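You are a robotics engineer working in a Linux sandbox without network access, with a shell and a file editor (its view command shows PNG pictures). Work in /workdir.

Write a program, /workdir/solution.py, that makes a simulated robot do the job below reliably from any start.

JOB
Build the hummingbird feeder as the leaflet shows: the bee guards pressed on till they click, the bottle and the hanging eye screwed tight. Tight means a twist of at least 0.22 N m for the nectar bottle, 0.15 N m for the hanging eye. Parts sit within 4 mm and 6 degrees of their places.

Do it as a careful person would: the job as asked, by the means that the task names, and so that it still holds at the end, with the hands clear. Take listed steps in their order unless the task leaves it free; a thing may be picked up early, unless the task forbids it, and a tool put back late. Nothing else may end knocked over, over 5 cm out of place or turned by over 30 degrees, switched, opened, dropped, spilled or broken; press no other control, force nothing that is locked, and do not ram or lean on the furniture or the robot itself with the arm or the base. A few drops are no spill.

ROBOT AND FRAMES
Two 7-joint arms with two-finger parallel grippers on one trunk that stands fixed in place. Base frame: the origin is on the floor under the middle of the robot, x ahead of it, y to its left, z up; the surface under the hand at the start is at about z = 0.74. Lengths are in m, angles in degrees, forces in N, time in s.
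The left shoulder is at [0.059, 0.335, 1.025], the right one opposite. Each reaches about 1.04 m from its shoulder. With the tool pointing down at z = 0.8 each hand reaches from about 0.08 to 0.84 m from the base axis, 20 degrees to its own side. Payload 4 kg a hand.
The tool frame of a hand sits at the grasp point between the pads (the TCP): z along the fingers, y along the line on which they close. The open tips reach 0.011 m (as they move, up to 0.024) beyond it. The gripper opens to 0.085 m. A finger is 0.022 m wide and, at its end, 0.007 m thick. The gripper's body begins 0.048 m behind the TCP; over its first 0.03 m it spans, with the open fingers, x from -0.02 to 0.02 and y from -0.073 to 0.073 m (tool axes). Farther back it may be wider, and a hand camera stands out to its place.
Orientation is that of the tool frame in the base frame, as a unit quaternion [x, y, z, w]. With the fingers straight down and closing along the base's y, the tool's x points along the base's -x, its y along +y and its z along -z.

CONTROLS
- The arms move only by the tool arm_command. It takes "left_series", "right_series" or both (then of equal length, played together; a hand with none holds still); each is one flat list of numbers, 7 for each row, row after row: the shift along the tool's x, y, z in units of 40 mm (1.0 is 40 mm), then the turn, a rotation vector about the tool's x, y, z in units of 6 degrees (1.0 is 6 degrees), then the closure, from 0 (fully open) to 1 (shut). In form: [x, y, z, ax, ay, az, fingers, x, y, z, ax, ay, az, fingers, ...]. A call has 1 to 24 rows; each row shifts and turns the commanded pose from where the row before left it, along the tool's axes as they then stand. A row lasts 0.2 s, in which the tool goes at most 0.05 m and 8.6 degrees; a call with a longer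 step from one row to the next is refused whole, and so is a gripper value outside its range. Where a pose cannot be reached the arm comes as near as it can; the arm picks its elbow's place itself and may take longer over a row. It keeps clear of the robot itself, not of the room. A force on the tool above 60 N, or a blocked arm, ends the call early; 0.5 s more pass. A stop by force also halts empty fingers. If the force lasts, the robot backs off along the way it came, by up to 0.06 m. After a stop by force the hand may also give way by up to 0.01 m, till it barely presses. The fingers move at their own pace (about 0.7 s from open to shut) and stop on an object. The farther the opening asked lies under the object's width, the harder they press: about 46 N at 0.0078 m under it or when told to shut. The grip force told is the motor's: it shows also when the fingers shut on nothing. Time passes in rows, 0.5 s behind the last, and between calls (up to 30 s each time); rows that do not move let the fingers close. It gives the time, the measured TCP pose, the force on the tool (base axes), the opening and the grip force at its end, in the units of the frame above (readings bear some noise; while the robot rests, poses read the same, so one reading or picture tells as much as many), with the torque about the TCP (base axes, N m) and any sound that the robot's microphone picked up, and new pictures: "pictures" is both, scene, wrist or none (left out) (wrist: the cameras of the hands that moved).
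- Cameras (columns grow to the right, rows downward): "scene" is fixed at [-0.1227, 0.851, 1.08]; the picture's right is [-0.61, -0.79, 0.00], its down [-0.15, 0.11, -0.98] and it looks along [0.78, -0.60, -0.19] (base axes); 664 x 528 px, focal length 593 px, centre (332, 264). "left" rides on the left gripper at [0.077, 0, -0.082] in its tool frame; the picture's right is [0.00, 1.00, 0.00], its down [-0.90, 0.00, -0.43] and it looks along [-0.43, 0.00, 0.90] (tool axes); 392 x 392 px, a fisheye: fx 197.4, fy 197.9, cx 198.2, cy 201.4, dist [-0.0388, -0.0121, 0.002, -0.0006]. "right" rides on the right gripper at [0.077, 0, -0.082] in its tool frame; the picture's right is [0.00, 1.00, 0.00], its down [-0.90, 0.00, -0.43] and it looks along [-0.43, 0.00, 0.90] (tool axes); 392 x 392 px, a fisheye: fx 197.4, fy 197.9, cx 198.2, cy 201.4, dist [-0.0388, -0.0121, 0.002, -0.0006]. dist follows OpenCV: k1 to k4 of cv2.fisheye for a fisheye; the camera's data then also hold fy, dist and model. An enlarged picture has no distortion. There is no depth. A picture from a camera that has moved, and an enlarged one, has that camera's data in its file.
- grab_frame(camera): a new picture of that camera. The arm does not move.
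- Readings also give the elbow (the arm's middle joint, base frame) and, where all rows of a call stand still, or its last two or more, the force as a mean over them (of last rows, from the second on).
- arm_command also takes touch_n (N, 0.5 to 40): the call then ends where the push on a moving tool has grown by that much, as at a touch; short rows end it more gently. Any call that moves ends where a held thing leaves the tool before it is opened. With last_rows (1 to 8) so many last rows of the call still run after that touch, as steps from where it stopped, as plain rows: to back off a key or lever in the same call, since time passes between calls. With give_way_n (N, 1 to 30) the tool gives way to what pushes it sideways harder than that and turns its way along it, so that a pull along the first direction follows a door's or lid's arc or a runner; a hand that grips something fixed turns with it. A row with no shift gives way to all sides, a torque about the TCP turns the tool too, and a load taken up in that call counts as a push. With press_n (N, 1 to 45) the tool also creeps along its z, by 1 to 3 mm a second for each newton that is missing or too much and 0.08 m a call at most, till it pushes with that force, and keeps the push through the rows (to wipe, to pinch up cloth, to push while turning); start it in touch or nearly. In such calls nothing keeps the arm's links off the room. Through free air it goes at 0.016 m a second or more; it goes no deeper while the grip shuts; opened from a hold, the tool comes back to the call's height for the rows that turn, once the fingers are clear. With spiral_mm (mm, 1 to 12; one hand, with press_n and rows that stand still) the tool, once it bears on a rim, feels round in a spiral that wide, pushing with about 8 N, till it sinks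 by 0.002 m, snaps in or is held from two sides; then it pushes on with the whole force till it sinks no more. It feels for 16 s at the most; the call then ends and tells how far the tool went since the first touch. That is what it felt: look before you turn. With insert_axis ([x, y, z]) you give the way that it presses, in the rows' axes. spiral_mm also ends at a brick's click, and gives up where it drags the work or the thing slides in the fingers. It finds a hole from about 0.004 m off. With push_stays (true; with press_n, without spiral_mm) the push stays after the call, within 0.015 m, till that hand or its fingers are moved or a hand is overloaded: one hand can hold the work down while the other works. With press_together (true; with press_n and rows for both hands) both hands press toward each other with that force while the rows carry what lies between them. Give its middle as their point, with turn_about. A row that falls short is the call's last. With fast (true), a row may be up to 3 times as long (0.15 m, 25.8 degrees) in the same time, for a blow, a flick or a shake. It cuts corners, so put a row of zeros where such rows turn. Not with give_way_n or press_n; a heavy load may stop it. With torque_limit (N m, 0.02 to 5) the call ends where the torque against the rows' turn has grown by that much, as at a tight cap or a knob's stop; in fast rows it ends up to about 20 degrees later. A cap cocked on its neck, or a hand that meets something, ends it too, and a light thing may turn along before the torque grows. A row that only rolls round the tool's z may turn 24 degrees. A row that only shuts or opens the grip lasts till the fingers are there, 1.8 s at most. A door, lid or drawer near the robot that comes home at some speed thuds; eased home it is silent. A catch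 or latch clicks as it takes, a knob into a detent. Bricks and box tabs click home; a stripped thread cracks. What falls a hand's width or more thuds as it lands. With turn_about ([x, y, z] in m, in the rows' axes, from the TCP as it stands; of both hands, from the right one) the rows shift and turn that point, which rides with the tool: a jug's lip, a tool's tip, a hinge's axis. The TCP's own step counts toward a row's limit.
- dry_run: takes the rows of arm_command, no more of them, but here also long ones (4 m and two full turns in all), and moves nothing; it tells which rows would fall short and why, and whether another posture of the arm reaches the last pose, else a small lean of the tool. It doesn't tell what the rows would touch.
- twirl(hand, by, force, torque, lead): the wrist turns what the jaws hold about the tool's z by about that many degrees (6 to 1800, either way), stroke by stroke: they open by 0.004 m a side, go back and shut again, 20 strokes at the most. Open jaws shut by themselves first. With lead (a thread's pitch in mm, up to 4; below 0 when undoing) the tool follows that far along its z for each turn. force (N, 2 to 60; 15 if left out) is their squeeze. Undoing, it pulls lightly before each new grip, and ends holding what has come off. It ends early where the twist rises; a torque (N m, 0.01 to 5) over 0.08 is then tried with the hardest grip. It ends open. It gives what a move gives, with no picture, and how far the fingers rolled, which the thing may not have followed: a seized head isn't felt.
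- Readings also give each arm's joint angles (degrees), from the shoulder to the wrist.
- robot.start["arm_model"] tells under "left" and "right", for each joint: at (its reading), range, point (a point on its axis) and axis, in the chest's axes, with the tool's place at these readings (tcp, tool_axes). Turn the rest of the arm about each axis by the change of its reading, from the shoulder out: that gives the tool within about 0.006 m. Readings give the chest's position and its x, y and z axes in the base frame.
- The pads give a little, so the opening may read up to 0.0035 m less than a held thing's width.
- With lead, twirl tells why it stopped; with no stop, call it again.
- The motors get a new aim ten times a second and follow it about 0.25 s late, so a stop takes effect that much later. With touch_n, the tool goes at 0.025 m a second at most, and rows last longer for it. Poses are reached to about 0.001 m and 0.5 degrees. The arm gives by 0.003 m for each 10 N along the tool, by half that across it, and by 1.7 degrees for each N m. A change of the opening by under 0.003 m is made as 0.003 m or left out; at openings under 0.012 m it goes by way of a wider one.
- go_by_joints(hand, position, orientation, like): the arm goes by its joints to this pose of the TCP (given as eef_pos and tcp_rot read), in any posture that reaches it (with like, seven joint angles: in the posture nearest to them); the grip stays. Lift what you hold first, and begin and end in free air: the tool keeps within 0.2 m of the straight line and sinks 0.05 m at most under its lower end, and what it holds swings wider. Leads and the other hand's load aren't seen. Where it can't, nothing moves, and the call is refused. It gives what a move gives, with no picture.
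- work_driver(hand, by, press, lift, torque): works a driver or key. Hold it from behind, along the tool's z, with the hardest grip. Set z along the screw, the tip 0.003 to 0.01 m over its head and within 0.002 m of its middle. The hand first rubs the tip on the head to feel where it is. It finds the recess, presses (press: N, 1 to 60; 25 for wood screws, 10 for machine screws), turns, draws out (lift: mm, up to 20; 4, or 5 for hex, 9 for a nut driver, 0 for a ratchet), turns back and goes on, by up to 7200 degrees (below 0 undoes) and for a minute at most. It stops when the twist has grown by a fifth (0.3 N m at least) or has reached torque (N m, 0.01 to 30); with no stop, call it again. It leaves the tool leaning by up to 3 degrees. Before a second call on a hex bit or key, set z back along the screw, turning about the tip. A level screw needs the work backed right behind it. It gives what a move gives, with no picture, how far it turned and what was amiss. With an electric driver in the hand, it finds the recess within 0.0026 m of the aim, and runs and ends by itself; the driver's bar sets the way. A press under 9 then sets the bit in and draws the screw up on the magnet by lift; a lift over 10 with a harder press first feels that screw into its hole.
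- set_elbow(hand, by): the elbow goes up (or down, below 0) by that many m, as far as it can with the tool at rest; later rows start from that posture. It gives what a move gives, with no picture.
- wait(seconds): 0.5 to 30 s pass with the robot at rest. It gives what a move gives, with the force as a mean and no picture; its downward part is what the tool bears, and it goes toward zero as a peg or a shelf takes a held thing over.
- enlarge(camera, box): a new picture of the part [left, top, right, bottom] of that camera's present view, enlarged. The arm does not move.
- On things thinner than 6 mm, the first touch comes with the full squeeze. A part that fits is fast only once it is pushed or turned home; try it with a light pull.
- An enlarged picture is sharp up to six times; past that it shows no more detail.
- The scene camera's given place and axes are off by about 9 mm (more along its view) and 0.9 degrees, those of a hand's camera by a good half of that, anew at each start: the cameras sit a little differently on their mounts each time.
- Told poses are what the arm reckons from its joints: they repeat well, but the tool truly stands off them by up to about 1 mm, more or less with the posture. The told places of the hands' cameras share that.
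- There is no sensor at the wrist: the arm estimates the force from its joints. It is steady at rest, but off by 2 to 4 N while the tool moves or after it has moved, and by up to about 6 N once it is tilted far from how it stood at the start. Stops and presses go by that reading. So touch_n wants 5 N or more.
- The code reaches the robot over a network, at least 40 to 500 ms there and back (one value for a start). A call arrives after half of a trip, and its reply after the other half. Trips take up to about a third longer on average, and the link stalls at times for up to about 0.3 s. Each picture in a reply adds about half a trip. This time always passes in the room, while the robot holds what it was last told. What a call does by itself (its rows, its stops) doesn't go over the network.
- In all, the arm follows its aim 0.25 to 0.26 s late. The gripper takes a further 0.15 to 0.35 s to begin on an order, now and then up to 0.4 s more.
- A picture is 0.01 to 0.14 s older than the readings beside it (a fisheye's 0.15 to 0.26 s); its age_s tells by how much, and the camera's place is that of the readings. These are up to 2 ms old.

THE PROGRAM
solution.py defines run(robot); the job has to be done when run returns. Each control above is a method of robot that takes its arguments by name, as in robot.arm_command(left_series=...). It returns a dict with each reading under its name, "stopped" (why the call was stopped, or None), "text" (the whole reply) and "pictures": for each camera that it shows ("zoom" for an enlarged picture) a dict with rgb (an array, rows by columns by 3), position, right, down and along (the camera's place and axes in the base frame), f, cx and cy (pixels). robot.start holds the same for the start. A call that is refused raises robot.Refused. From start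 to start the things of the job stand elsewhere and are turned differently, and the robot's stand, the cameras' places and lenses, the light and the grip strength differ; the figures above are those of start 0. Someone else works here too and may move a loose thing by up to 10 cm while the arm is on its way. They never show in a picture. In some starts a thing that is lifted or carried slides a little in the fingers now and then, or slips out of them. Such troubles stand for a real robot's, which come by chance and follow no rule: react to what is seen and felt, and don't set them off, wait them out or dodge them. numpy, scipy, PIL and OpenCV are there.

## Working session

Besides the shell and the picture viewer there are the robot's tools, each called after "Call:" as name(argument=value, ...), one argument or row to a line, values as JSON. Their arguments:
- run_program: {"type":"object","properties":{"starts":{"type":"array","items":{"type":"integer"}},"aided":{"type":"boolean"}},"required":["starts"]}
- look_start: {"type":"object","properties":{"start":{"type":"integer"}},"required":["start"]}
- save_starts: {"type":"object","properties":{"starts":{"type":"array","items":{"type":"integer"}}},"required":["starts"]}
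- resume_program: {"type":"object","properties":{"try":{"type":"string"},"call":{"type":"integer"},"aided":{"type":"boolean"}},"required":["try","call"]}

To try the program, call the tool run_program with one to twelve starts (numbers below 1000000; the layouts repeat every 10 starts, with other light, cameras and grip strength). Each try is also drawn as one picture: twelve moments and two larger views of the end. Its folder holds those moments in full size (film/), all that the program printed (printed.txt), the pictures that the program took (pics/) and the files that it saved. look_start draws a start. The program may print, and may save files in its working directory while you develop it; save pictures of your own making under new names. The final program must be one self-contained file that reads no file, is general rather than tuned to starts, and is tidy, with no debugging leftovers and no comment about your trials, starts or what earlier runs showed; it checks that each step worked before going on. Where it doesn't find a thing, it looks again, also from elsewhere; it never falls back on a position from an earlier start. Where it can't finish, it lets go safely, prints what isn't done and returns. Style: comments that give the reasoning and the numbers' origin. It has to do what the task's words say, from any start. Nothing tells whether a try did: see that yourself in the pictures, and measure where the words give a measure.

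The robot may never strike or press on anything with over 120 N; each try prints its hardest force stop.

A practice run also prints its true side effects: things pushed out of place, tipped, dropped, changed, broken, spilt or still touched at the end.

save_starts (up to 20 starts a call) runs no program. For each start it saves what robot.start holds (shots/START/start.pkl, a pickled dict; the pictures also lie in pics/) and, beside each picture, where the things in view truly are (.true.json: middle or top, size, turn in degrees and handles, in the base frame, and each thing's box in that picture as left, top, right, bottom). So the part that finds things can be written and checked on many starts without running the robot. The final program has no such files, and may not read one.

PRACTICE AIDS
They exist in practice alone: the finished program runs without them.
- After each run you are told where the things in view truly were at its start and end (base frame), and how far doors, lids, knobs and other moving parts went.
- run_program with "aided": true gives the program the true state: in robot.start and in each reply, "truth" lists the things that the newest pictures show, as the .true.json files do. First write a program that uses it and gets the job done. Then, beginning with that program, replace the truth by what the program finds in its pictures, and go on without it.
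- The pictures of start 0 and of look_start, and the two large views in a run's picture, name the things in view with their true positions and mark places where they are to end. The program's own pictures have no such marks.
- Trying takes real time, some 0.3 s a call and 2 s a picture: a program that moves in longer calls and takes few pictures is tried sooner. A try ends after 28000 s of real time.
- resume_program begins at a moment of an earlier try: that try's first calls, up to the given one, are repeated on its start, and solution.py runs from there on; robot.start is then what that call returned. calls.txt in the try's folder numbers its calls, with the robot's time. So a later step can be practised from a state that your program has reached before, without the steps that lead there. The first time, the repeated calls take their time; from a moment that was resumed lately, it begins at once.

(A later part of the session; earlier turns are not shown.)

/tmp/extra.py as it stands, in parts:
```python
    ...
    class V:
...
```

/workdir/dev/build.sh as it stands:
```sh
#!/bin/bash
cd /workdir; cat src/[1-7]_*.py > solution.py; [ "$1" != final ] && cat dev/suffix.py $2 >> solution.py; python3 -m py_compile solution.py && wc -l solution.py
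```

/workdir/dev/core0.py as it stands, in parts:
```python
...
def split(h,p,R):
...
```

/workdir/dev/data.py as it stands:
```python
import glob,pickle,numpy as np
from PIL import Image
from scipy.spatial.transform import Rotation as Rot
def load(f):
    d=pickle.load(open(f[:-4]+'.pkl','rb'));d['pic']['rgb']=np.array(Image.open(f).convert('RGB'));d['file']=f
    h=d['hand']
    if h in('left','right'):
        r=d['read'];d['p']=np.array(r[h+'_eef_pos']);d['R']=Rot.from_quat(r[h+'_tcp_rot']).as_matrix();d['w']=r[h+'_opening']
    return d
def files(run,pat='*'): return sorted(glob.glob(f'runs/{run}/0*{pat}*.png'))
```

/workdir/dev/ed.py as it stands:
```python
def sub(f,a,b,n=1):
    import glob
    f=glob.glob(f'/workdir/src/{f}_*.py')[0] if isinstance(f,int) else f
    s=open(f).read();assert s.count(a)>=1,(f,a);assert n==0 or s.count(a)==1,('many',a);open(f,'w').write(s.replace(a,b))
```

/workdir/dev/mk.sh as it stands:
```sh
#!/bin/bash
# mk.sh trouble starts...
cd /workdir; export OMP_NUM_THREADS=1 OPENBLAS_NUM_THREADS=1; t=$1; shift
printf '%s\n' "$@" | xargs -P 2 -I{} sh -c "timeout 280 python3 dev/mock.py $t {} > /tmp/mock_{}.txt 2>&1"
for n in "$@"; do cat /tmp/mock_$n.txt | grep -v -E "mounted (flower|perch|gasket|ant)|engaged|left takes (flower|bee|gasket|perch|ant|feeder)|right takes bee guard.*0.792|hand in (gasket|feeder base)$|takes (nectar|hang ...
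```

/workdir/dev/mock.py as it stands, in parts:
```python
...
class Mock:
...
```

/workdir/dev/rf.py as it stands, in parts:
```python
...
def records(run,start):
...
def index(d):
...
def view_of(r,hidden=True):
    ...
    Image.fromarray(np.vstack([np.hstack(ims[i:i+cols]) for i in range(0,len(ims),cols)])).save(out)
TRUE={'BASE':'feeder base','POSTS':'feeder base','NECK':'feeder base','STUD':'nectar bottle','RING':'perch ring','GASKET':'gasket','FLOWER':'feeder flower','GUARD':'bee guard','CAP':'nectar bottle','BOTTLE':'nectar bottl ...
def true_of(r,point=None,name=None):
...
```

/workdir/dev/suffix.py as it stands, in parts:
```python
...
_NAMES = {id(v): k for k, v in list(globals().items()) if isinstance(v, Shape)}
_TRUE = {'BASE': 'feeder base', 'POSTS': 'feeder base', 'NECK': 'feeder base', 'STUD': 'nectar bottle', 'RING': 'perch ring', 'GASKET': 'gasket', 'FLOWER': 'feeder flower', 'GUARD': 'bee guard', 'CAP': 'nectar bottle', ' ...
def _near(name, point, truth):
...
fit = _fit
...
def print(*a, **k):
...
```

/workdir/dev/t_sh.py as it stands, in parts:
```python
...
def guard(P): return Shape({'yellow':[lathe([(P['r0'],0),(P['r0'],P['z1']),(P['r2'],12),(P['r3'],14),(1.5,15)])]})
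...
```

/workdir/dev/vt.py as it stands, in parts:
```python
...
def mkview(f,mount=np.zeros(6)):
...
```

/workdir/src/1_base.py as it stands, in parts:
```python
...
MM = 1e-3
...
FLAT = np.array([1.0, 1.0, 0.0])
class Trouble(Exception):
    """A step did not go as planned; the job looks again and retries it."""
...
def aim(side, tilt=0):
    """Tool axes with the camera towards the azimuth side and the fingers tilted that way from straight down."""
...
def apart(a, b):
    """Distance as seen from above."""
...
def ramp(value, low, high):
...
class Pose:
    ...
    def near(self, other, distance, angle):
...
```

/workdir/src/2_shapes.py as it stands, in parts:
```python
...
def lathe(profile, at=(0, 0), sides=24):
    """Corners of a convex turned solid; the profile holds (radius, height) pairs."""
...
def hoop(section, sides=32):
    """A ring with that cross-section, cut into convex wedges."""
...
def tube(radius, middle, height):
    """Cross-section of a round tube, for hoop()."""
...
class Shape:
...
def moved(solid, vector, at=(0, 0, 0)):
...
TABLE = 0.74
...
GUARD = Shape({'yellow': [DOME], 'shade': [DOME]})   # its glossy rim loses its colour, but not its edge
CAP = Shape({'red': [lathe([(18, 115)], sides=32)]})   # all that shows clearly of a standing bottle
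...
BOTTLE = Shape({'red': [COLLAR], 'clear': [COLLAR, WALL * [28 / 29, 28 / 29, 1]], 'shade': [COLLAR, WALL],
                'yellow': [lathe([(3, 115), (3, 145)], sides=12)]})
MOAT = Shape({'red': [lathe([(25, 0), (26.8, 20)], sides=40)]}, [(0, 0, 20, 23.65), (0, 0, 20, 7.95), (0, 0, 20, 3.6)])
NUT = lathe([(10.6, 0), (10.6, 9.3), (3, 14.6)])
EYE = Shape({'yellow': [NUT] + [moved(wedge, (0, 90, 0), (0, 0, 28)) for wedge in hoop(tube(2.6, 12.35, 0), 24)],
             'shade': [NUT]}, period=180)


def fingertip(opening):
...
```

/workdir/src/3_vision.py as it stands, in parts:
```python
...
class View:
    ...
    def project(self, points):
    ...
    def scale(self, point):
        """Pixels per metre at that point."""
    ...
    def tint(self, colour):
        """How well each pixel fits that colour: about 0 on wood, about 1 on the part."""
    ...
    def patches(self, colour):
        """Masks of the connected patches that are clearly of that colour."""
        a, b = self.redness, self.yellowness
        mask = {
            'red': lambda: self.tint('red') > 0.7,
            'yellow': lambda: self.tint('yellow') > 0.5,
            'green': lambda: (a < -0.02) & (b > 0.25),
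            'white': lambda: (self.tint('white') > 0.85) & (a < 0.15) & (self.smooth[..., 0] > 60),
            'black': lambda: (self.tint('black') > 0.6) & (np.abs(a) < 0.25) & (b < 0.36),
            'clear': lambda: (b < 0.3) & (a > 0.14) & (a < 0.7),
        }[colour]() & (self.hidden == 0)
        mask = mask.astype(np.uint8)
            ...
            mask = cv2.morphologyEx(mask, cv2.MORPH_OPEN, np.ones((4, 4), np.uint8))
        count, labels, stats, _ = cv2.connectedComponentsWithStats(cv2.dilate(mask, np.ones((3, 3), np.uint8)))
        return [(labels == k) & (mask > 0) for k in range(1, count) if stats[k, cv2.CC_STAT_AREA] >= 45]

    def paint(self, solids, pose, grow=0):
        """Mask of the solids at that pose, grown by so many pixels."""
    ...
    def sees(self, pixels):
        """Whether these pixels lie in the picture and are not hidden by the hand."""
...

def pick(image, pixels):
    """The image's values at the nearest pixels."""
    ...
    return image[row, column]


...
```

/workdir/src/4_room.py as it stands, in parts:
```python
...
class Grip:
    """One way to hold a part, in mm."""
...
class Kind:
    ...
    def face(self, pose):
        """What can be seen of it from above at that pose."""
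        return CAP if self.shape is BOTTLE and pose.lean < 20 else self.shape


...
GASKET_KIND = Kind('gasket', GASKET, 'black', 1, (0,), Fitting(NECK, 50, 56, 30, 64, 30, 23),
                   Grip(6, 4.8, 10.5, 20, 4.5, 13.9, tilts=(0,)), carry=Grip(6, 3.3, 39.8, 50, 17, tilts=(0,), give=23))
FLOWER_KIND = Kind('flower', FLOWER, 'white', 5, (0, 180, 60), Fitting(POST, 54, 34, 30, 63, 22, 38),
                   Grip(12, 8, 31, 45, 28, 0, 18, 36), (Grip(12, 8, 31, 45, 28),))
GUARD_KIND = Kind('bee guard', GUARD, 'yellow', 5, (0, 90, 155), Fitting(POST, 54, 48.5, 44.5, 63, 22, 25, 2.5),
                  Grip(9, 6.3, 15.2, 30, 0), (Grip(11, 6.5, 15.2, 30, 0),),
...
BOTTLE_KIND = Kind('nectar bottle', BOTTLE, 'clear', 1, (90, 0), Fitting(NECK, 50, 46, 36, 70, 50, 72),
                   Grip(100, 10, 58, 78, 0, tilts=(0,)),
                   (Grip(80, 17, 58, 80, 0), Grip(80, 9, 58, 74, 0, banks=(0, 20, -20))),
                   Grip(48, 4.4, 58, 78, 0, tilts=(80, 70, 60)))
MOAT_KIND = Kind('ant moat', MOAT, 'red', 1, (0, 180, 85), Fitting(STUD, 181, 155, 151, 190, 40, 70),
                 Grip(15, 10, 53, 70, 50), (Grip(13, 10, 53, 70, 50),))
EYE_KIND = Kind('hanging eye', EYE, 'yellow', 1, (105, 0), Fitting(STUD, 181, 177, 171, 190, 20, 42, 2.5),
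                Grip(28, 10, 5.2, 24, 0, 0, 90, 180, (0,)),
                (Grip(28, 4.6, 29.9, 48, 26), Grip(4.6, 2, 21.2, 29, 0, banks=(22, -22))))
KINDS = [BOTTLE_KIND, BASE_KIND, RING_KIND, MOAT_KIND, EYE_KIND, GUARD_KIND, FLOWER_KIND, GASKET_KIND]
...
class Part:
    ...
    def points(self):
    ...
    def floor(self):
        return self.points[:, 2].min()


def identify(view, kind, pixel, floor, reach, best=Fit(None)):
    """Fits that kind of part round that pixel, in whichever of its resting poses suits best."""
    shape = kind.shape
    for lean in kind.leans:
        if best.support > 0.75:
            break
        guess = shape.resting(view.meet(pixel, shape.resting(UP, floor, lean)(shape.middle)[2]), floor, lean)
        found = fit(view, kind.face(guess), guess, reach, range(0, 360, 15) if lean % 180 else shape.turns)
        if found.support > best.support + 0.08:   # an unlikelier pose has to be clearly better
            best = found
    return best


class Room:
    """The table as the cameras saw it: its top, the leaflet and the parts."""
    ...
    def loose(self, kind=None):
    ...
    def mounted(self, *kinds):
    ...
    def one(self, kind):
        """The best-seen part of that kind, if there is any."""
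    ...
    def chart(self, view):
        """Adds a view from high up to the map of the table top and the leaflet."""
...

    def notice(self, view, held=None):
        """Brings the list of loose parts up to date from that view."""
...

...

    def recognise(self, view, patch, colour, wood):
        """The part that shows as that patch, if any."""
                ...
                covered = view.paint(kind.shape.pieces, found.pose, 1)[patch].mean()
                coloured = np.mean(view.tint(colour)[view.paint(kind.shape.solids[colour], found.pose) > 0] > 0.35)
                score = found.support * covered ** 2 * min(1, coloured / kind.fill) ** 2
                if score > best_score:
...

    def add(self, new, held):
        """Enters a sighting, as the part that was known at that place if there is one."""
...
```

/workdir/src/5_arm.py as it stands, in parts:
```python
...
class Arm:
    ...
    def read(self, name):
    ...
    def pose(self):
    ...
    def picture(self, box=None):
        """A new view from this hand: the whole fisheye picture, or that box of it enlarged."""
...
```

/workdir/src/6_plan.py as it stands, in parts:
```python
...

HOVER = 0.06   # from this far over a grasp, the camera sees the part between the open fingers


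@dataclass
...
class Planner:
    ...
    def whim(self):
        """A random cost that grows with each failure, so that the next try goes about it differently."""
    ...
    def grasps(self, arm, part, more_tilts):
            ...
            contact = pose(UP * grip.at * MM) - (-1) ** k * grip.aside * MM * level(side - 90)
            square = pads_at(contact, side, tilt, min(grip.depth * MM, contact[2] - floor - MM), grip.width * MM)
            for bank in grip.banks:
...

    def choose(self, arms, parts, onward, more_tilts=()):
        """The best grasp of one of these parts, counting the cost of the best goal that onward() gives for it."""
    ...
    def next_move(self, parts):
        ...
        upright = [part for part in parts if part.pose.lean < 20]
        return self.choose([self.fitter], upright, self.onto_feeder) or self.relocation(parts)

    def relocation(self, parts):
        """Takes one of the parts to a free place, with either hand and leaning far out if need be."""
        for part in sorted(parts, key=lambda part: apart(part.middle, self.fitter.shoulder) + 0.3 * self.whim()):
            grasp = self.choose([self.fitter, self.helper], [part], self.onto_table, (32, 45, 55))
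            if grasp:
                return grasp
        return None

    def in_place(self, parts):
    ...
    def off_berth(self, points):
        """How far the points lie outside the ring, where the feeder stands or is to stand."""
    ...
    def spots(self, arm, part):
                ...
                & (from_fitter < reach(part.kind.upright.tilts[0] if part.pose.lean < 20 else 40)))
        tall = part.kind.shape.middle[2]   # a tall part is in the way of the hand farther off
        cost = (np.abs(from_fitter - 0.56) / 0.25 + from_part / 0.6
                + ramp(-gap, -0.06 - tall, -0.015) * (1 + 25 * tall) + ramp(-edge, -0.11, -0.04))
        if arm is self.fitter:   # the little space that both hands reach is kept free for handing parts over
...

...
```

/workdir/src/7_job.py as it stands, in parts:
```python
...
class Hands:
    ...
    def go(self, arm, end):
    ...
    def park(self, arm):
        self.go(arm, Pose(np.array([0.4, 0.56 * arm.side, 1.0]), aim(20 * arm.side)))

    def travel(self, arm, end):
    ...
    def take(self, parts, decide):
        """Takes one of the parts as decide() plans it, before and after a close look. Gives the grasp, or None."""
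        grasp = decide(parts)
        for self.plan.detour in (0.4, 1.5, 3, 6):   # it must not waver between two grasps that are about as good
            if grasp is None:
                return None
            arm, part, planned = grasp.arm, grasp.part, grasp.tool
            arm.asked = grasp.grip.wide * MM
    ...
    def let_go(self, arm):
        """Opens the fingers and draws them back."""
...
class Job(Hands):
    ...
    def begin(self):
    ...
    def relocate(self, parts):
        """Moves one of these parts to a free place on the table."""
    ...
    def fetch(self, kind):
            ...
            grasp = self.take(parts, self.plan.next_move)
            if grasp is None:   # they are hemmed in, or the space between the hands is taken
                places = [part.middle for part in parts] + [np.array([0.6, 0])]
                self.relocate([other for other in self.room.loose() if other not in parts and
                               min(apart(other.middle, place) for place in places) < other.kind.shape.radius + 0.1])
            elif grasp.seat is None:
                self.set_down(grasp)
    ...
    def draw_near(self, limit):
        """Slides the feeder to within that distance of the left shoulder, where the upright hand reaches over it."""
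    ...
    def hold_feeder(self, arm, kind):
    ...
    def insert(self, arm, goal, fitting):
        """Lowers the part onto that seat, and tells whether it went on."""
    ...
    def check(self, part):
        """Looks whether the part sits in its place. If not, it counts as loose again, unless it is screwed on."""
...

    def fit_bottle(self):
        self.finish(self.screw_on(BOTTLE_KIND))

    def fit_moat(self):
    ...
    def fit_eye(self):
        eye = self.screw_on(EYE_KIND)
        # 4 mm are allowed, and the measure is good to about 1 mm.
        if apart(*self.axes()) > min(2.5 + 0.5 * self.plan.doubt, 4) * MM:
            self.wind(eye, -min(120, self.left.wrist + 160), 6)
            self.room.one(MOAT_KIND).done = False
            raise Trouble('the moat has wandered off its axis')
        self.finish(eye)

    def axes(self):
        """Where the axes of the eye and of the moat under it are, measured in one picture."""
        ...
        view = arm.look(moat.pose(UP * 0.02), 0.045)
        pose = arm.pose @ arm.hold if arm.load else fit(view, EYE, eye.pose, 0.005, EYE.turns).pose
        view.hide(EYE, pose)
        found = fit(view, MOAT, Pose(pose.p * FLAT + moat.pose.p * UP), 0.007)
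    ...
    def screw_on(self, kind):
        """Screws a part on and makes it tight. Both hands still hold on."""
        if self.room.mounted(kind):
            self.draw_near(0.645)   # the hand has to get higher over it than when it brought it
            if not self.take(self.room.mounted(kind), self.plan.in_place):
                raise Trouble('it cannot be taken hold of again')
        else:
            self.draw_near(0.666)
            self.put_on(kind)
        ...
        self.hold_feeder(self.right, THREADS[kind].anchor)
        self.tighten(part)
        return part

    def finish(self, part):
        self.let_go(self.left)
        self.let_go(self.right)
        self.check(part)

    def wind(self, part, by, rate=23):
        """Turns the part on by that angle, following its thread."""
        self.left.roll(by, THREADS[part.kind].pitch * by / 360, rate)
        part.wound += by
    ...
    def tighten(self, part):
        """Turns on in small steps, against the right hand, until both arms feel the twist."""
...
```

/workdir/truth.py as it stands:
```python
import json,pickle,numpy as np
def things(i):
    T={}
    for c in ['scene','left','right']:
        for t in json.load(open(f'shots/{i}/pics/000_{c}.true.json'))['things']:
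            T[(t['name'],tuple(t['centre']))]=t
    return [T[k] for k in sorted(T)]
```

View /tmp/m1.png

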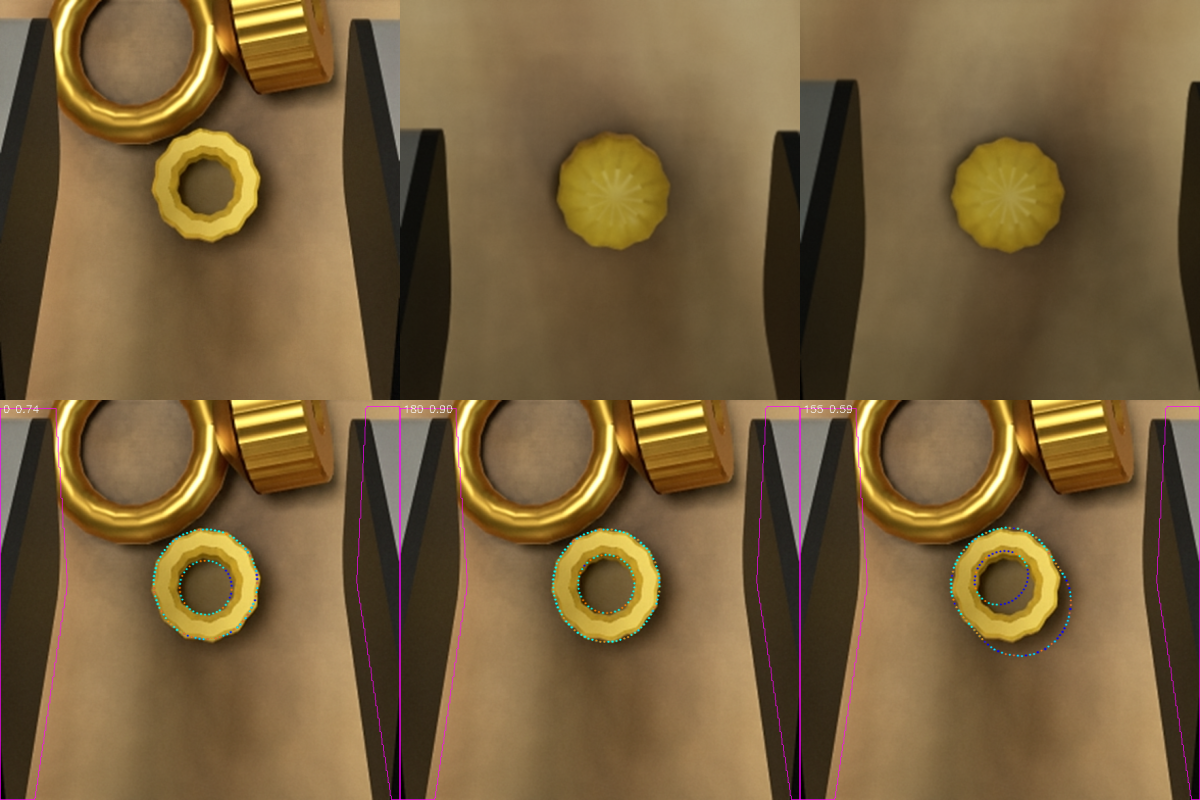

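```bash
cd /workdir/dev; export OMP_NUM_THREADS=1 OPENBLAS_NUM_THREADS=1; grep -n "notice(" ../src/*.py | head -20; python3 - <<'E'
from ed import sub
import re
# ---- shapes
sub(2,"""NUT = lathe([(10.6, 0), (10.6, 9.3), (3, 14.6)])
EYE = Shape({'yellow': [NUT] + [moved(wedge, (0, 90, 0), (0, 0, 28)) for wedge in hoop(tube(2.6, 12.35, 0), 24)],
             'shade': [NUT]}, period=180)
""","""NUT = lathe([(10.6, 0), (10.6, 9.3), (3, 14.6)])
LOOP = [moved(wedge, (0, 90, 0), (0, 0, 28)) for wedge in hoop(tube(2.6, 12.35, 0), 24)]
EYE = Shape({'yellow': [NUT] + LOOP, 'shade': [NUT]}, period=180)
CROWN = Shape({'yellow': [lathe([(10.4, 9.3), (3, 14.6)])] + LOOP}, period=180)   # in the moat, its side mirrors the red
""")
sub(4,"""        \"\"\"What can be seen of it from above at that pose.\"\"\"
        return CAP if self.shape is BOTTLE and pose.lean < 20 else self.shape
""","""        \"\"\"What can be seen of it clearly from above at that pose.\"\"\"
        if self.shape is EYE and abs((pose.p[2] - TABLE) / MM - self.fitting.seat) < 5:
            return CROWN
        return CAP if self.shape is BOTTLE and pose.lean < 20 else self.shape
""")
sub(4,"Grip(6, 4.8, 10.5, 20, 4.5, 13.9, tilts=(0,))","Grip(6, 3.8, 10.5, 20, 4.5, 13.9, tilts=(0,))")
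sub(4,"(Grip(28, 4.6, 29.9, 48, 26),","(Grip(28, 5.4, 29.9, 48, 26),")
sub(6,"contact[2] - floor - MM)","contact[2] - floor - 0.4 * MM)")
sub(4,"(0, 90, 155), Fitting","(0, 90, 180, 155), Fitting")
# ---- patches
sub(3,"""        count, labels, stats, _ = cv2.connectedComponentsWithStats(cv2.dilate(mask, np.ones((3, 3), np.uint8)))
        return [(labels == k) & (mask > 0) for k in range(1, count) if stats[k, cv2.CC_STAT_AREA] >= 45]
""","""        return split(mask)
""")
sub(3,"""def pick(image, pixels):""","""def split(mask):
    \"\"\"The connected patches of a mask, without the specks.\"\"\"
    count, labels, stats, _ = cv2.connectedComponentsWithStats(cv2.dilate(np.uint8(mask), np.ones((3, 3), np.uint8)))
    return [(labels == k) & (mask > 0) for k in range(1, count) if stats[k, cv2.CC_STAT_AREA] >= 45]


def pick(image, pixels):""")
s=open('../src/4_room.py').read()
a=s.index('    def notice(');b=s.index('    def recognise(')
s=s[:a]+'''    def notice(self, view):
        """Brings the list of loose parts up to date from that view."""
        wood = view.tint('wood') > 0.5
        bare = wood & (view.tint('black') < 0)
        for part in self.loose():
            if view.scale(part.middle) > 600 and part.whole(view) and bare[part.mask(view, 0.006)].mean() > 0.96:
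                self.parts.remove(part)   # it is no longer where it was
        for colour in dict.fromkeys(kind.colour for kind in KINDS):
            for patch in view.patches(colour):
                if self.explains(view, patch, colour):
                    continue
                self.add(view, self.recognise(view, patch, colour, wood))
                # Parts that touch show as one patch, so what the known ones leave of it is tried by itself.
                rest = patch.copy()
                for part in self.around(view, patch, colour):
                    rest &= ~part.mask(view, 0.001)
                for piece in split(rest) if rest.sum() < 0.9 * patch.sum() else ():
                    self.add(view, self.recognise(view, piece, colour, wood))

    def around(self, view, patch, colour):
        """The known parts near the patch that can show its colour. Gloss looks clear, and the bottle has all colours."""
        pixel = np.argwhere(patch).mean(axis=0)[::-1]
        return [part for part in self.parts
                if (colour in part.kind.shape.solids or colour == 'clear' or part.kind is BOTTLE_KIND)
                and np.linalg.norm(view.project(part.middle) - pixel) < 2 * part.kind.shape.radius * view.scale(part.middle)]

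    def explains(self, view, patch, colour):
        """Whether a known part covers the patch, and another look at it would tell nothing new."""
        for part in self.around(view, patch, colour):
            sharper = part.kind.colour == colour and view.scale(part.middle) > 1.4 * part.sharpness and part.whole(view)
            if (part.seat is not None or not sharper) and part.mask(view, 0.003)[patch].mean() > 0.85:
                return True
        return False

'''+s[b:]
a=s.index('    def add(')
s=s[:a]+'''    def add(self, view, new):
        """Enters a sighting, as the part that was known at that place if there is one."""
        if new is None or len(self.mounted(new.kind)) == new.kind.count:
            return
        for part in self.parts:
            if part.kind is new.kind and apart(part.middle, new.middle) < max(0.012, 0.6 * new.kind.shape.radius):
                better = new.sharpness > 0.7 * part.sharpness or apart(part.middle, new.middle) > 0.008
                if better and part.seat is None:
                    part.pose, part.sharpness = new.pose, new.sharpness
                return
        # A piece of a part can pass for a smaller one, as the eye's nut does for a guard.
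        for part in self.loose():
            small, large = sorted((part, new), key=lambda one: one.kind.shape.radius)
            if part.kind.colour == new.kind.colour and pick(large.mask(view), view.project(small.middle)):
                if small is new:
                    return
                self.parts.remove(part)
        self.parts.append(new)

'''
open('../src/4_room.py','w').write(s)
sub(4,"""        return self.points[:, 2].min()

""","""        return self.points[:, 2].min()

    def mask(self, view, margin=0.0):
        \"\"\"Where it shows in that view, with a margin round it.\"\"\"
        grow = 1 + int(margin * view.scale(self.middle)) if margin else 0
        return view.paint(self.kind.shape.pieces, self.pose, grow) > 0

    def whole(self, view):
        return view.sees(view.project(self.points)).all()


def hollow(view, pose):
    \"\"\"Whether a guard at that pose shows the hole in its foot, which is half as bright as its closed top.\"\"\"
    middle, rim = (np.median(pick(view.smooth[..., 1], view.project(pose(lathe([(r, 14.5)]))))) for r in (2, 5.5))
    return middle < 0.7 * rim

""")
sub(4,"""        if found.support > best.support + 0.08:   # an unlikelier pose has to be clearly better
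""","""        if shape is GUARD and lean == 0 and hollow(view, found.pose):
            continue
        if found.support > best.support + 0.08:   # an unlikelier pose has to be clearly better
""")
sub(4,"""                score = found.support""","""                if kind.face(found.pose) is CAP:   # from above, only the stud tells it from a glossy moat
                    coloured *= view.tint('yellow')[view.paint(BOTTLE.solids['yellow'], found.pose, 2) > 0].max() > 0.5
                score = found.support""")
sub(6,"ramp(-edge, -0.11, -0.04))","ramp(-edge, -0.11 - tall, -0.04)) * (1 + 25 * tall))")
sub(6,"+ ramp(-gap, -0.06 - tall, -0.015) * (1 + 25 * tall) + ","+ (ramp(-gap, -0.06 - tall, -0.015) + ")
sub(6,"# a tall part is in the way of the hand farther off","# a tall part is in the hand's way farther off, and rolls far if it falls")
E
sed -n '/def spots/,/return spots/p' ../src/6_plan.py
```

```text
../src/4_room.py:187:    def notice(self, view, held=None):
../src/7_job.py:53:            self.room.notice(view)
../src/7_job.py:94:                self.room.notice(arm.picture())
../src/7_job.py:131:        self.room.notice(arm.look(point, 0.14))
../src/7_job.py:132:        self.room.notice(arm.picture())
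../src/7_job.py:161:        self.room.notice(arm.picture())
    def spots(self, arm, part):
        """The best free places on the table for that part, each with its cost."""
        room, radius = self.room, np.linalg.norm(part.kind.shape.corners * FLAT, axis=1).max()
        places = room.grid(12).reshape(-1, 3)
        gap, edge = (cv2.distanceTransform(np.uint8(mask), cv2.DIST_L2, 5)[room.cells(places)] * room.CELL - radius
                     for mask in (room.relief(0, room.others(part)) < TABLE + MM, room.top))
        from_fitter, from_helper, from_part = (np.linalg.norm((places - point) * FLAT, axis=1)
                                               for point in (self.fitter.shoulder, self.helper.shoulder, part.middle))
        good = ((gap > 0.015) & (edge > 0.04) & (self.off_berth(places) > radius + 0.04)
                & (from_fitter < reach(part.kind.upright.tilts[0] if part.pose.lean < 20 else 40)))
        tall = part.kind.shape.middle[2]   # a tall part is in the hand's way farther off, and rolls far if it falls
        cost = (np.abs(from_fitter - 0.56) / 0.25 + from_part / 0.6
                + (ramp(-gap, -0.06 - tall, -0.015) + ramp(-edge, -0.11 - tall, -0.04)) * (1 + 25 * tall))
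        if arm is self.fitter:   # the little space that both hands reach is kept free for handing parts over
            cost += 0.5 * (from_helper < 0.7) + np.maximum(from_fitter - 0.62, 0) / 0.1
        else:
            cost += np.maximum(from_helper - 0.62, 0) / 0.1
        spots = []
        for entry in sorted(zip(cost[good], places[good]), key=lambda entry: entry[0]):
            if len(spots) < 24 and all(apart(entry[1], place) > 0.045 for _, place in spots):
                spots.append(entry)
        return spots
```

```bash
cd /workdir/dev; export OMP_NUM_THREADS=1 OPENBLAS_NUM_THREADS=1; ./build.sh; python3 - <<'E'
from ed import sub
# ---- planner
sub(6,"""HOVER = 0.06   # from this far over a grasp, the camera sees the part between the open fingers
""","""HOVER = 0.06   # from this far over a grasp, the camera sees the part between the open fingers
FAR_TILTS = (32, 45, 55)   # leaning out so far, a hand reaches the back of the table
""")
sub(6,"""        return self.choose([self.fitter], upright, self.onto_feeder) or self.relocation(parts)

    def relocation(self, parts):
        \"\"\"Takes one of the parts to a free place, with either hand and leaning far out if need be.\"\"\"
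        for part in sorted(parts, key=lambda part: apart(part.middle, self.fitter.shoulder) + 0.3 * self.whim()):
            grasp = self.choose([self.fitter, self.helper], [part], self.onto_table, (32, 45, 55))
            if grasp:
                return grasp
        return None
""","""        ranked = sorted(parts, key=lambda part: apart(part.middle, self.fitter.shoulder) + 0.3 * self.whim())
        return self.choose([self.fitter], upright, self.onto_feeder) or self.relocation(ranked)

    def relocation(self, parts):
        \"\"\"Takes the first of the parts that either hand can take to a free place.\"\"\"
        grasps = (self.choose([self.fitter, self.helper], [part], self.onto_table, FAR_TILTS) for part in parts)
        return next(filter(None, grasps), None)

    def blockers(self, parts):
        \"\"\"The loose parts that hem these in or, if they can be taken, that fill the space between the hands.\"\"\"
        free = self.choose([self.fitter, self.helper], parts, lambda *_: 0, FAR_TILTS)
        places = np.array([[0.6, 0, 0]] if free else [part.middle for part in parts])
        gaps = {other: np.linalg.norm((other.points[:, None] - places) * FLAT, axis=-1).min()
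                for other in self.room.loose() if other not in parts}
        return sorted((other for other in gaps if gaps[other] < 0.1), key=lambda other: gaps[other] + 0.05 * self.whim())
""")
sub(6,"""        good = ((gap > 0.015) & (edge > 0.04) & (self.off_berth(places) > radius + 0.04)
""","""        good = ((gap > 0.015) & (edge > 0.04) & (self.off_berth(places) > radius + 0.04)
                & (from_part > 0.05 * (part.pose.lean < 20))
""")
# ---- job
sub(7,"""            if grasp is None:   # they are hemmed in, or the space between the hands is taken
                places = [part.middle for part in parts] + [np.array([0.6, 0])]
                self.relocate([other for other in self.room.loose() if other not in parts and
                               min(apart(other.middle, place) for place in places) < other.kind.shape.radius + 0.1])
""","""            if grasp is None:
                self.relocate(self.plan.blockers(parts))
""")
sub(7,"""        self.go(arm, Pose(np.array([0.4, 0.56 * arm.side, 1.0]), aim(20 * arm.side)))
""","""        rest = Pose(np.array([0.4, 0.56 * arm.side, 1.0]), aim(20 * arm.side))
        if not arm.goal.near(rest, 0.03, 12):
            self.go(arm, rest)
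""")
sub(7,"""        for self.plan.detour in (0.4, 1.5, 3, 6):   # it must not waver between two grasps that are about as good
            if grasp is None:
                return None
""","""        for look in range(4):
            if grasp is None:
                return None
            self.plan.detour = 0.4 * 3 ** look   # so that it does not waver between two grasps that are about as good
""")
sub(7,"""        eye = self.screw_on(EYE_KIND)
        # 4 mm are allowed, and the measure is good to about 1 mm.
        if apart(*self.axes()) > min(2.5 + 0.5 * self.plan.doubt, 4) * MM:
            self.wind(eye, -min(120, self.left.wrist + 160), 6)
            self.room.one(MOAT_KIND).done = False
            raise Trouble('the moat has wandered off its axis')
        self.finish(eye)
""","""        eye = self.screw_on(EYE_KIND)
        # 4 mm are allowed, and the measure is good to about 1 mm.
        if apart(*self.axes()) > min(3 + 0.3 * self.plan.doubt, 4) * MM:
            self.room.one(MOAT_KIND).done = eye.done = False
            self.retake(eye)
            self.hold_feeder(self.right, BOTTLE_KIND)
            self.wind(eye, -min(120, self.left.wrist + 160), 6)
            raise Trouble('the moat has wandered off its axis')
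""")
sub(7,"""        pose = arm.pose @ arm.hold if arm.load else fit(view, EYE, eye.pose, 0.005, EYE.turns).pose
""","""        pose = fit(view, CROWN, eye.pose, 0.005, CROWN.turns).pose
""")
sub(7,"""    def fit_bottle(self):
        self.finish(self.screw_on(BOTTLE_KIND))
""","""    def fit_bottle(self):
        self.screw_on(BOTTLE_KIND)
""")
sub(7,"""        \"\"\"Screws a part on and makes it tight. Both hands still hold on.\"\"\"
        if self.room.mounted(kind):
            self.draw_near(0.645)   # the hand has to get higher over it than when it brought it
            if not self.take(self.room.mounted(kind), self.plan.in_place):
                raise Trouble('it cannot be taken hold of again')
        else:
""","""        \"\"\"Screws a part on and makes it tight.\"\"\"
        if self.room.mounted(kind):
            self.retake(self.room.one(kind))
        else:
""")
sub(7,"""        self.tighten(part)
        return part

    def finish(self, part):
        self.let_go(self.left)
        self.let_go(self.right)
        self.check(part)
""","""        self.tighten(part)
        self.let_go(self.left)
        self.let_go(self.right)
        self.check(part)
        return part

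    def retake(self, part):
        self.draw_near(0.645)   # the hand has to get higher over it than when it brought it
        if not self.take([part], self.plan.in_place):
            raise Trouble('it cannot be taken hold of again')
""")
sub('suffix.py',"'EYE': 'hanging eye'}","'EYE': 'hanging eye', 'CROWN': 'hanging eye'}")
sub('rf.py',"'EYE':'hanging eye'}","'EYE':'hanging eye','CROWN':'hanging eye'}")
E
./build.sh; cd ..; python3 dev/t_det.py 40 41 42 43 44 45 46 47 48 49
```

```text
2057 solution.py
2068 solution.py
40 11 ['right'] 0.2 1.2 bot8/90,-1 flo4/-0 flo4/-1 flo4/-1 flo4/0 flo5/0 gua3 gua4 gua4 gua5 moa5
41 16 ['left', 'right'] 0.5 3.9 bas3/1 bot6/90,0 eye3/105,1 flo2/0 flo2/0 flo3/0 flo4/0 flo5/-1 gas2 gua2 gua3 gua3 gua3 gua5 moa2 rin4/0
42 17 ['left', 'right'] 0.4 4.3 bas2/-0 bot0/90,0 eye2/105,1 flo1/-0 flo2/-0 flo2/1 flo4/-0 flo4/-3 flo46/-22 gas1 gua0 gua0 gua2 gua3 gua4 moa3 rin1/-0
43 16 ['left', 'right'] 0.5 3.2 bas3/-0 bot5/90,1 eye2/105,0 flo1/1 flo2/1 flo2/2 flo3/1 flo5/1 gas1 gua1 gua2 gua3 gua3 gua3 moa6 rin1/0
44 16 ['left', 'right'] 0.5 3.9 bas2/-0 bot1/90,0 eye6/105,3 flo1/1 flo3/-0 flo3/1 flo4/1 flo5/0 gas1 gua1 gua2 gua2 gua3 gua5 moa4 rin3/0
45 16 ['left', 'right'] 0.5 4.5 bas1/0 bot2/90,-0 eye4/105,-4 flo1/-0 flo1/-2 flo1/1 flo2/1 flo2/2 gas1 gua1 gua2 gua2 gua2 gua2 moa2 rin2/0
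46 16 ['left', 'right'] 0.4 4.7 bas1/-0 bot1/90,-0 eye4/105,1 flo3/-1 flo3/-1 flo3/0 flo3/0 flo4/-0 gas1 gua2 gua2 gua3 gua3 gua3 moa3 rin2/0
47 16 ['left', 'right'] 0.4 5.8 bas1/0 bot1/90,0 eye3/105,-2 flo1/1 flo2/-0 flo2/1 flo4/-0 flo4/2 gas1 gua1 gua1 gua2 gua3 gua3 moa2 rin3/-0
48 13 ['right'] 0.2 1.3 bas3/-4 bot3/90,1 eye0/105,0 flo1/-1 flo1/-2 flo2/-1 flo2/0 gua0 gua1 gua1 gua1 gua1 moa1
49 13 ['right'] 0.2 1.8 bas4/27 bot3/90,0 eye3/105,1 flo1/1 flo2/-0 flo2/-1 flo2/2 gua1 gua3 gua3 gua3 gua5/90,-115 moa4
```

```bash
cd /workdir; dev/mk.sh 0 0 1 2 3 | tail -60
```

```text
=== start 0
   [81] MOCK left takes nectar bottle w=57.9 shift=0.0 [0.58  0.196 0.769] tilt 45 j7 141
   [90] MOCK left puts nectar bottle [0.565 0.695 0.813] fall -0.0 lean 0
   [294] MOCK right takes flower w=30.9 shift=0.4 [ 0.66  -0.252  0.747] tilt 28 j7 -48
   [300] MOCK right puts flower [ 0.595 -0.204  0.747] fall -0.0 lean 0
   [624] MOCK right takes hanging eye w=29.4 shift=0.0 [ 0.636 -0.054  0.747] tilt 57 j7 -1
   [634] MOCK right puts hanging eye [ 0.595 -0.025  0.761] fall -0.0 lean 0
The feeder is built.
=== 0: clock 795 cpu 31 calls 559 pics 143 real 53; mounted 16 clicks 5 tight [np.float64(0.42), np.float64(0.48)]
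=== start 1
   [85] MOCK left puts gasket [0.565 0.635 0.743] fall -0.0 lean 0
   [441] MOCK right takes nectar bottle w=57.6 shift=0.1 [0.843 0.014 0.769] tilt 45 j7 77
   [449] MOCK right puts nectar bottle [ 0.685 -0.085  0.769] fall -0.0 lean 90
   [468] MOCK left takes nectar bottle w=57.9 shift=0.3 [ 0.685 -0.085  0.769] tilt 45 j7 109
   [477] MOCK left puts nectar bottle [0.655 0.515 0.813] fall -0.0 lean 0
   [638] MOCK right takes hanging eye w=29.1 shift=0.1 [0.611 0.003 0.747] tilt 20 j7 -63
   [648] MOCK right puts hanging eye [ 0.595 -0.025  0.747] fall -0.0 lean 105
   [666] MOCK left takes hanging eye w=29.1 shift=0.2 [ 0.595 -0.025  0.747] tilt 57 j7 -9
   [677] MOCK left puts hanging eye [0.595 0.455 0.761] fall -0.0 lean 0
The feeder is built.
=== 1: clock 825 cpu 32 calls 571 pics 142 real 54; mounted 16 clicks 5 tight [np.float64(0.48), np.float64(0.45)]
=== start 2
   [79] MOCK left takes nectar bottle w=57.9 shift=0.0 [0.607 0.267 0.769] tilt 45 j7 137
   [87] MOCK left puts nectar bottle [0.625 0.425 0.813] fall 0.0 lean 0
   [610] MOCK right puts hanging eye [ 0.595 -0.025  0.747] fall -0.0 lean 105
   [629] MOCK left takes hanging eye w=29.1 shift=0.2 [ 0.595 -0.025  0.747] tilt 57 j7 -9
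   [640] MOCK left puts hanging eye [0.595 0.455 0.761] fall -0.0 lean 0
The feeder is built.
=== 2: clock 799 cpu 30 calls 558 pics 141 real 53; mounted 16 clicks 5 tight [np.float64(0.48), np.float64(0.48)]
=== start 3
   [81] MOCK right takes gasket w=39.3 shift=0.1 [0.595 0.206 0.743] tilt 32 j7 -45
   [88] MOCK right puts gasket [ 0.595 -0.025  0.743] fall 0.0 lean 0
   [99] MOCK right takes nectar bottle w=57.9 shift=0.0 [0.769 0.032 0.769] tilt 45 j7 98
   [109] MOCK right puts nectar bottle [0.535 0.005 0.813] fall -0.0 lean 0
   [179] MOCK right takes gasket w=39.3 shift=0.1 [ 0.595 -0.025  0.743] tilt 32 j7 121
   [187] MOCK right puts gasket [0.535 0.155 0.743] fall 0.0 lean 0
flower: the flower is not where it was seen
   [360] MOCK right takes flower w=31.2 shift=0.6 [ 0.795 -0.202  0.747] tilt 28 j7 -68
   [368] MOCK right puts flower [ 0.595 -0.085  0.747] fall -0.0 lean 0
   [705] MOCK right takes hanging eye w=29.4 shift=0.0 [ 0.672 -0.126  0.747] tilt 45 j7 29
   [716] MOCK right puts hanging eye [ 0.595 -0.025  0.747] fall 0.0 lean 105
   [735] MOCK left takes hanging eye w=29.1 shift=0.2 [ 0.595 -0.025  0.747] tilt 57 j7 -9
   [746] MOCK left puts hanging eye [0.625 0.425 0.761] fall -0.0 lean 0
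The feeder is built.
=== 3: clock 902 cpu 34 calls 617 pics 150 real 59; mounted 16 clicks 5 tight [np.float64(0.4), np.float64(0.48)]
```

```bash
cd /workdir; export OMP_NUM_THREADS=1 OPENBLAS_NUM_THREADS=1; cat > /tmp/t1.py <<'E'
import sys;sys.path[:0]=['/workdir/dev','/workdir']
from vt import *
import truth
M=pickle.load(open('dev/mounts3.pkl','rb'))
s=42;R=Room();V=[]
for f in files(f'011_start{s}','sv_'):
    h=load(f)['hand'];V.append(mkview(f,M.get((s,h),np.zeros(6))))
for v in V: R.chart(v)
for k,v in enumerate(sorted(V,key=lambda v:v.lens is not None)):
    before=list(R.parts);R.notice(v)
    print(k,[(p.middle[:2].round(3).tolist(),round(p.sharpness)) for p in R.parts if p not in before and p.kind is FLOWER_KIND],'gone',[(p.kind.name,p.middle[:2].round(3).tolist()) for p in before if p not in R.parts])
print([t['centre'] for t in truth.things(2) if 'flower' in t['name']])
E
python3 /tmp/t1.py; grep -i -E "flower" runs/011_start42/printed.txt | head; cat > /tmp/t2.py <<'E'
import sys;sys.path.insert(0,'/workdir/dev')
from mock import *
m=Mock(3,0);j=Job(m);j.begin()
for p in j.room.parts:
    t=min([t for t in m.things if t.kind is p.kind],key=lambda t:apart(t.middle,p.middle));print(p.kind.name,p.middle.round(3),round(p.pose.lean),round(p.sharpness),round(apart(t.middle,p.middle)*1e3))
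E
python3 /tmp/t2.py
```

```text
0 [([0.674, -0.079], 1140), ([0.62, -0.019], 1138), ([0.542, -0.032], 1134)] gone []
1 [([0.895, 0.003], 1022)] gone []
2 [] gone []
3 [] gone []
4 [] gone []
5 [] gone []
6 [([0.669, 0.134], 1157)] gone []
7 [] gone []
8 [] gone []
9 [] gone []
10 [([0.616, -0.064], 1154)] gone [('flower', [0.674, -0.079])]
11 [] gone []
12 [([0.676, -0.078], 430)] gone []
13 [] gone []
14 [] gone []
[[0.54, -0.031, 0.747], [0.618, -0.018, 0.747], [0.668, 0.135, 0.747], [0.672, -0.077, 0.747], [0.892, 0.005, 0.747]]
perch ring [0.607 0.479 0.746] 0 1302 0
bee guard [0.476 0.326 0.747] 0 1283 0
flower [0.562 0.268 0.747] 0 1286 0
gasket [0.595 0.206 0.743] 0 1286 0
feeder base [0.748 0.215 0.767] 0 1292 0
ant moat [0.562 0.09  0.75 ] 0 1287 0
hanging eye [ 0.672 -0.126  0.747] 105 1288 0
bee guard [ 0.529 -0.105  0.747] 0 1283 0
flower [0.635 0.1   0.747] 0 1290 0
nectar bottle [0.769 0.032 0.769] 90 1295 0
flower [ 0.74  -0.105  0.747] 0 1291 0
bee guard [ 0.604 -0.185  0.747] 0 1309 0
bee guard [ 0.729 -0.157  0.747] 0 1299 1
bee guard [ 0.6   -0.253  0.747] 0 1301 0
flower [ 0.518 -0.288  0.747] 0 1302 0
flower [ 0.795 -0.204  0.747] 0 1302 1
flower [ 0.467 -0.369  0.747] 0 432 96
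```

```bash
cd /workdir; export OMP_NUM_THREADS=1 OPENBLAS_NUM_THREADS=1; cat > /tmp/t2.py <<'E'
import sys;sys.path.insert(0,'/workdir/dev')
from mock import *
import mock
old=Room.recognise
def rec(self,view,patch,colour,wood):
    p=old(self,view,patch,colour,wood)
    if p and p.kind is FLOWER_KIND and apart(p.middle,(0.467,-0.369))<0.02:
        print(traceback.extract_stack()[-2].line,patch.sum());im=view.picture['rgb'].copy();im[patch]=(255,0,255);im[view.hidden>0]//=2;Image.fromarray(cv2.resize(im,None,fx=2,fy=2)).save('/tmp/m1.png')
    return p
Room.recognise=rec
m=Mock(3,0);j=Job(m);j.begin()
E
python3 /tmp/t2.py
```

```text
self.add(view, self.recognise(view, patch, colour, wood)) 26
self.add(view, self.recognise(view, patch, colour, wood)) 26
```

View /tmp/m1.png

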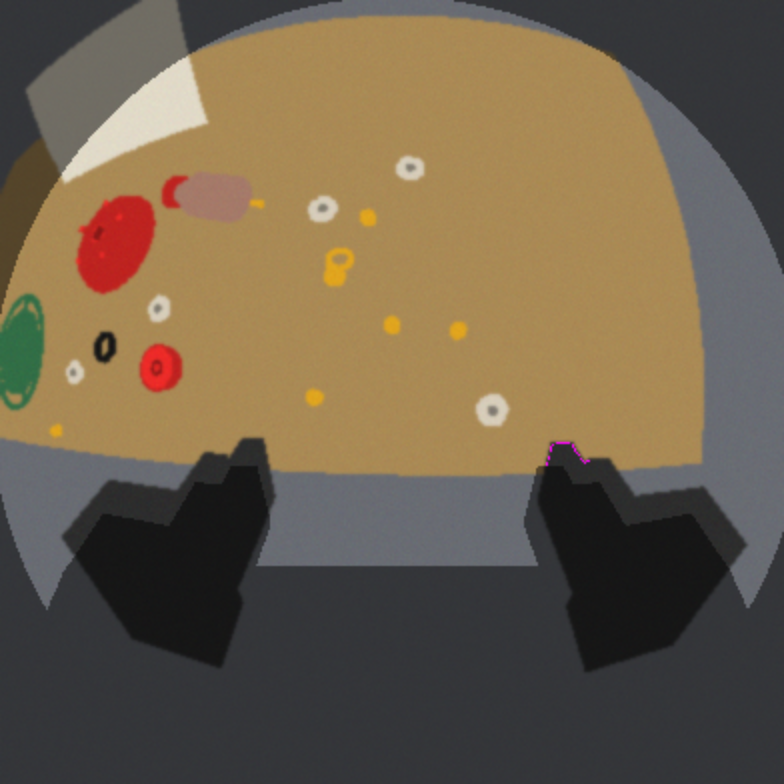

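```bash
cd /workdir/dev; export OMP_NUM_THREADS=1 OPENBLAS_NUM_THREADS=1; python3 - <<'E'
from ed import sub
sub(4,"""                coloured = np.mean(view.tint(colour)[view.paint(kind.shape.solids[colour], found.pose) > 0] > 0.35)
""","""                shown = (view.tint(colour) > 0.35) & (view.hidden == 0)
                coloured = shown[view.paint(kind.shape.solids[colour], found.pose) > 0].mean()
""")
E
cat > /tmp/t3.py <<'E'
import sys; sys.path.insert(0,'/workdir/dev')
from rf import *
out=[]
for s in range(58,70):
    for r in records('013',s):
        P=Pose(*r['pose'])
        if r['shape']=='GUARD' and P.lean<5 and r['support']>0.4 and 'identify' in r['chain'] and r['n']:
            v=view_of(r)
            m,rim=(np.median(pick(v.smooth[...,1],v.project(P(lathe([(q,14.5)]))))) for q in (2,5.5))
            out.append((round(float(m/rim),2),s,r['n'],round(v.scale(P.p)),P.p[:2].round(3).tolist()))
out.sort();print(len(out));print(*out[:25],sep='\n');print(np.percentile([o[0] for o in out],[5,10,25,50,75]))
E
python3 /tmp/t3.py
```

```text
327
(0.34, 68, 8, 1110, [0.691, -0.165])
(0.43, 68, 566, 6391, [0.695, -0.188])
(0.45, 61, 117, 736, [0.746, 0.478])
(0.53, 68, 482, 878, [0.697, -0.187])
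(0.56, 60, 370, 1015, [0.818, 0.47])
(0.58, 66, 106, 1082, [0.596, 0.392])
(0.63, 68, 455, 988, [0.696, -0.173])
(0.66, 60, 6, 986, [0.745, 0.404])
(0.69, 69, 4, 994, [0.798, 0.498])
(0.71, 60, 625, 1104, [0.696, 0.062])
(0.71, 69, 4, 956, [0.811, 0.506])
(0.74, 58, 5, 1114, [0.738, 0.358])
(0.74, 64, 33, 1106, [0.557, 0.027])
(0.77, 58, 5, 1111, [0.728, 0.327])
(0.77, 63, 533, 853, [0.662, 0.169])
(0.8, 59, 113, 818, [0.636, 0.165])
(0.8, 60, 104, 1133, [0.671, 0.55])
(0.82, 60, 619, 1000, [0.741, 0.406])
(0.86, 60, 242, 1135, [0.801, 0.478])
(0.87, 63, 380, 830, [0.657, 0.172])
(0.87, 63, 570, 851, [0.662, 0.171])
(0.88, 60, 278, 1127, [0.741, 0.406])
(0.88, 60, 618, 1127, [0.742, 0.407])
(0.89, 65, 33, 1115, [0.656, 0.125])
(0.9, 60, 650, 1130, [0.802, 0.486])
[0.806 0.956 1.09  1.14  1.17 ]
```

```bash
cd /workdir; dev/build.sh; cp solution.py bak/sol_015.py; rm -rf bak/src_015; cp -r src bak/src_015; dev/mk.sh 1 4 5 | grep -v MOCK
```

```text
2069 solution.py
=== start 4
flower: the flower is not where it was seen
bee guard: the held thing left the tool
hanging eye: the fingers missed it
hanging eye: it cannot be taken hold of again
hanging eye: the moat has wandered off its axis
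The feeder is built.
=== 4: clock 1074 cpu 44 calls 762 pics 197 real 77; mounted 16 clicks 5 tight [np.float64(0.52), np.float64(0.49)]
=== start 5
bee guard: the bee guard is not where it was seen
The feeder is built.
=== 5: clock 773 cpu 27 calls 550 pics 142 real 46; mounted 16 clicks 5 tight [np.float64(0.5), np.float64(0.45)]
```

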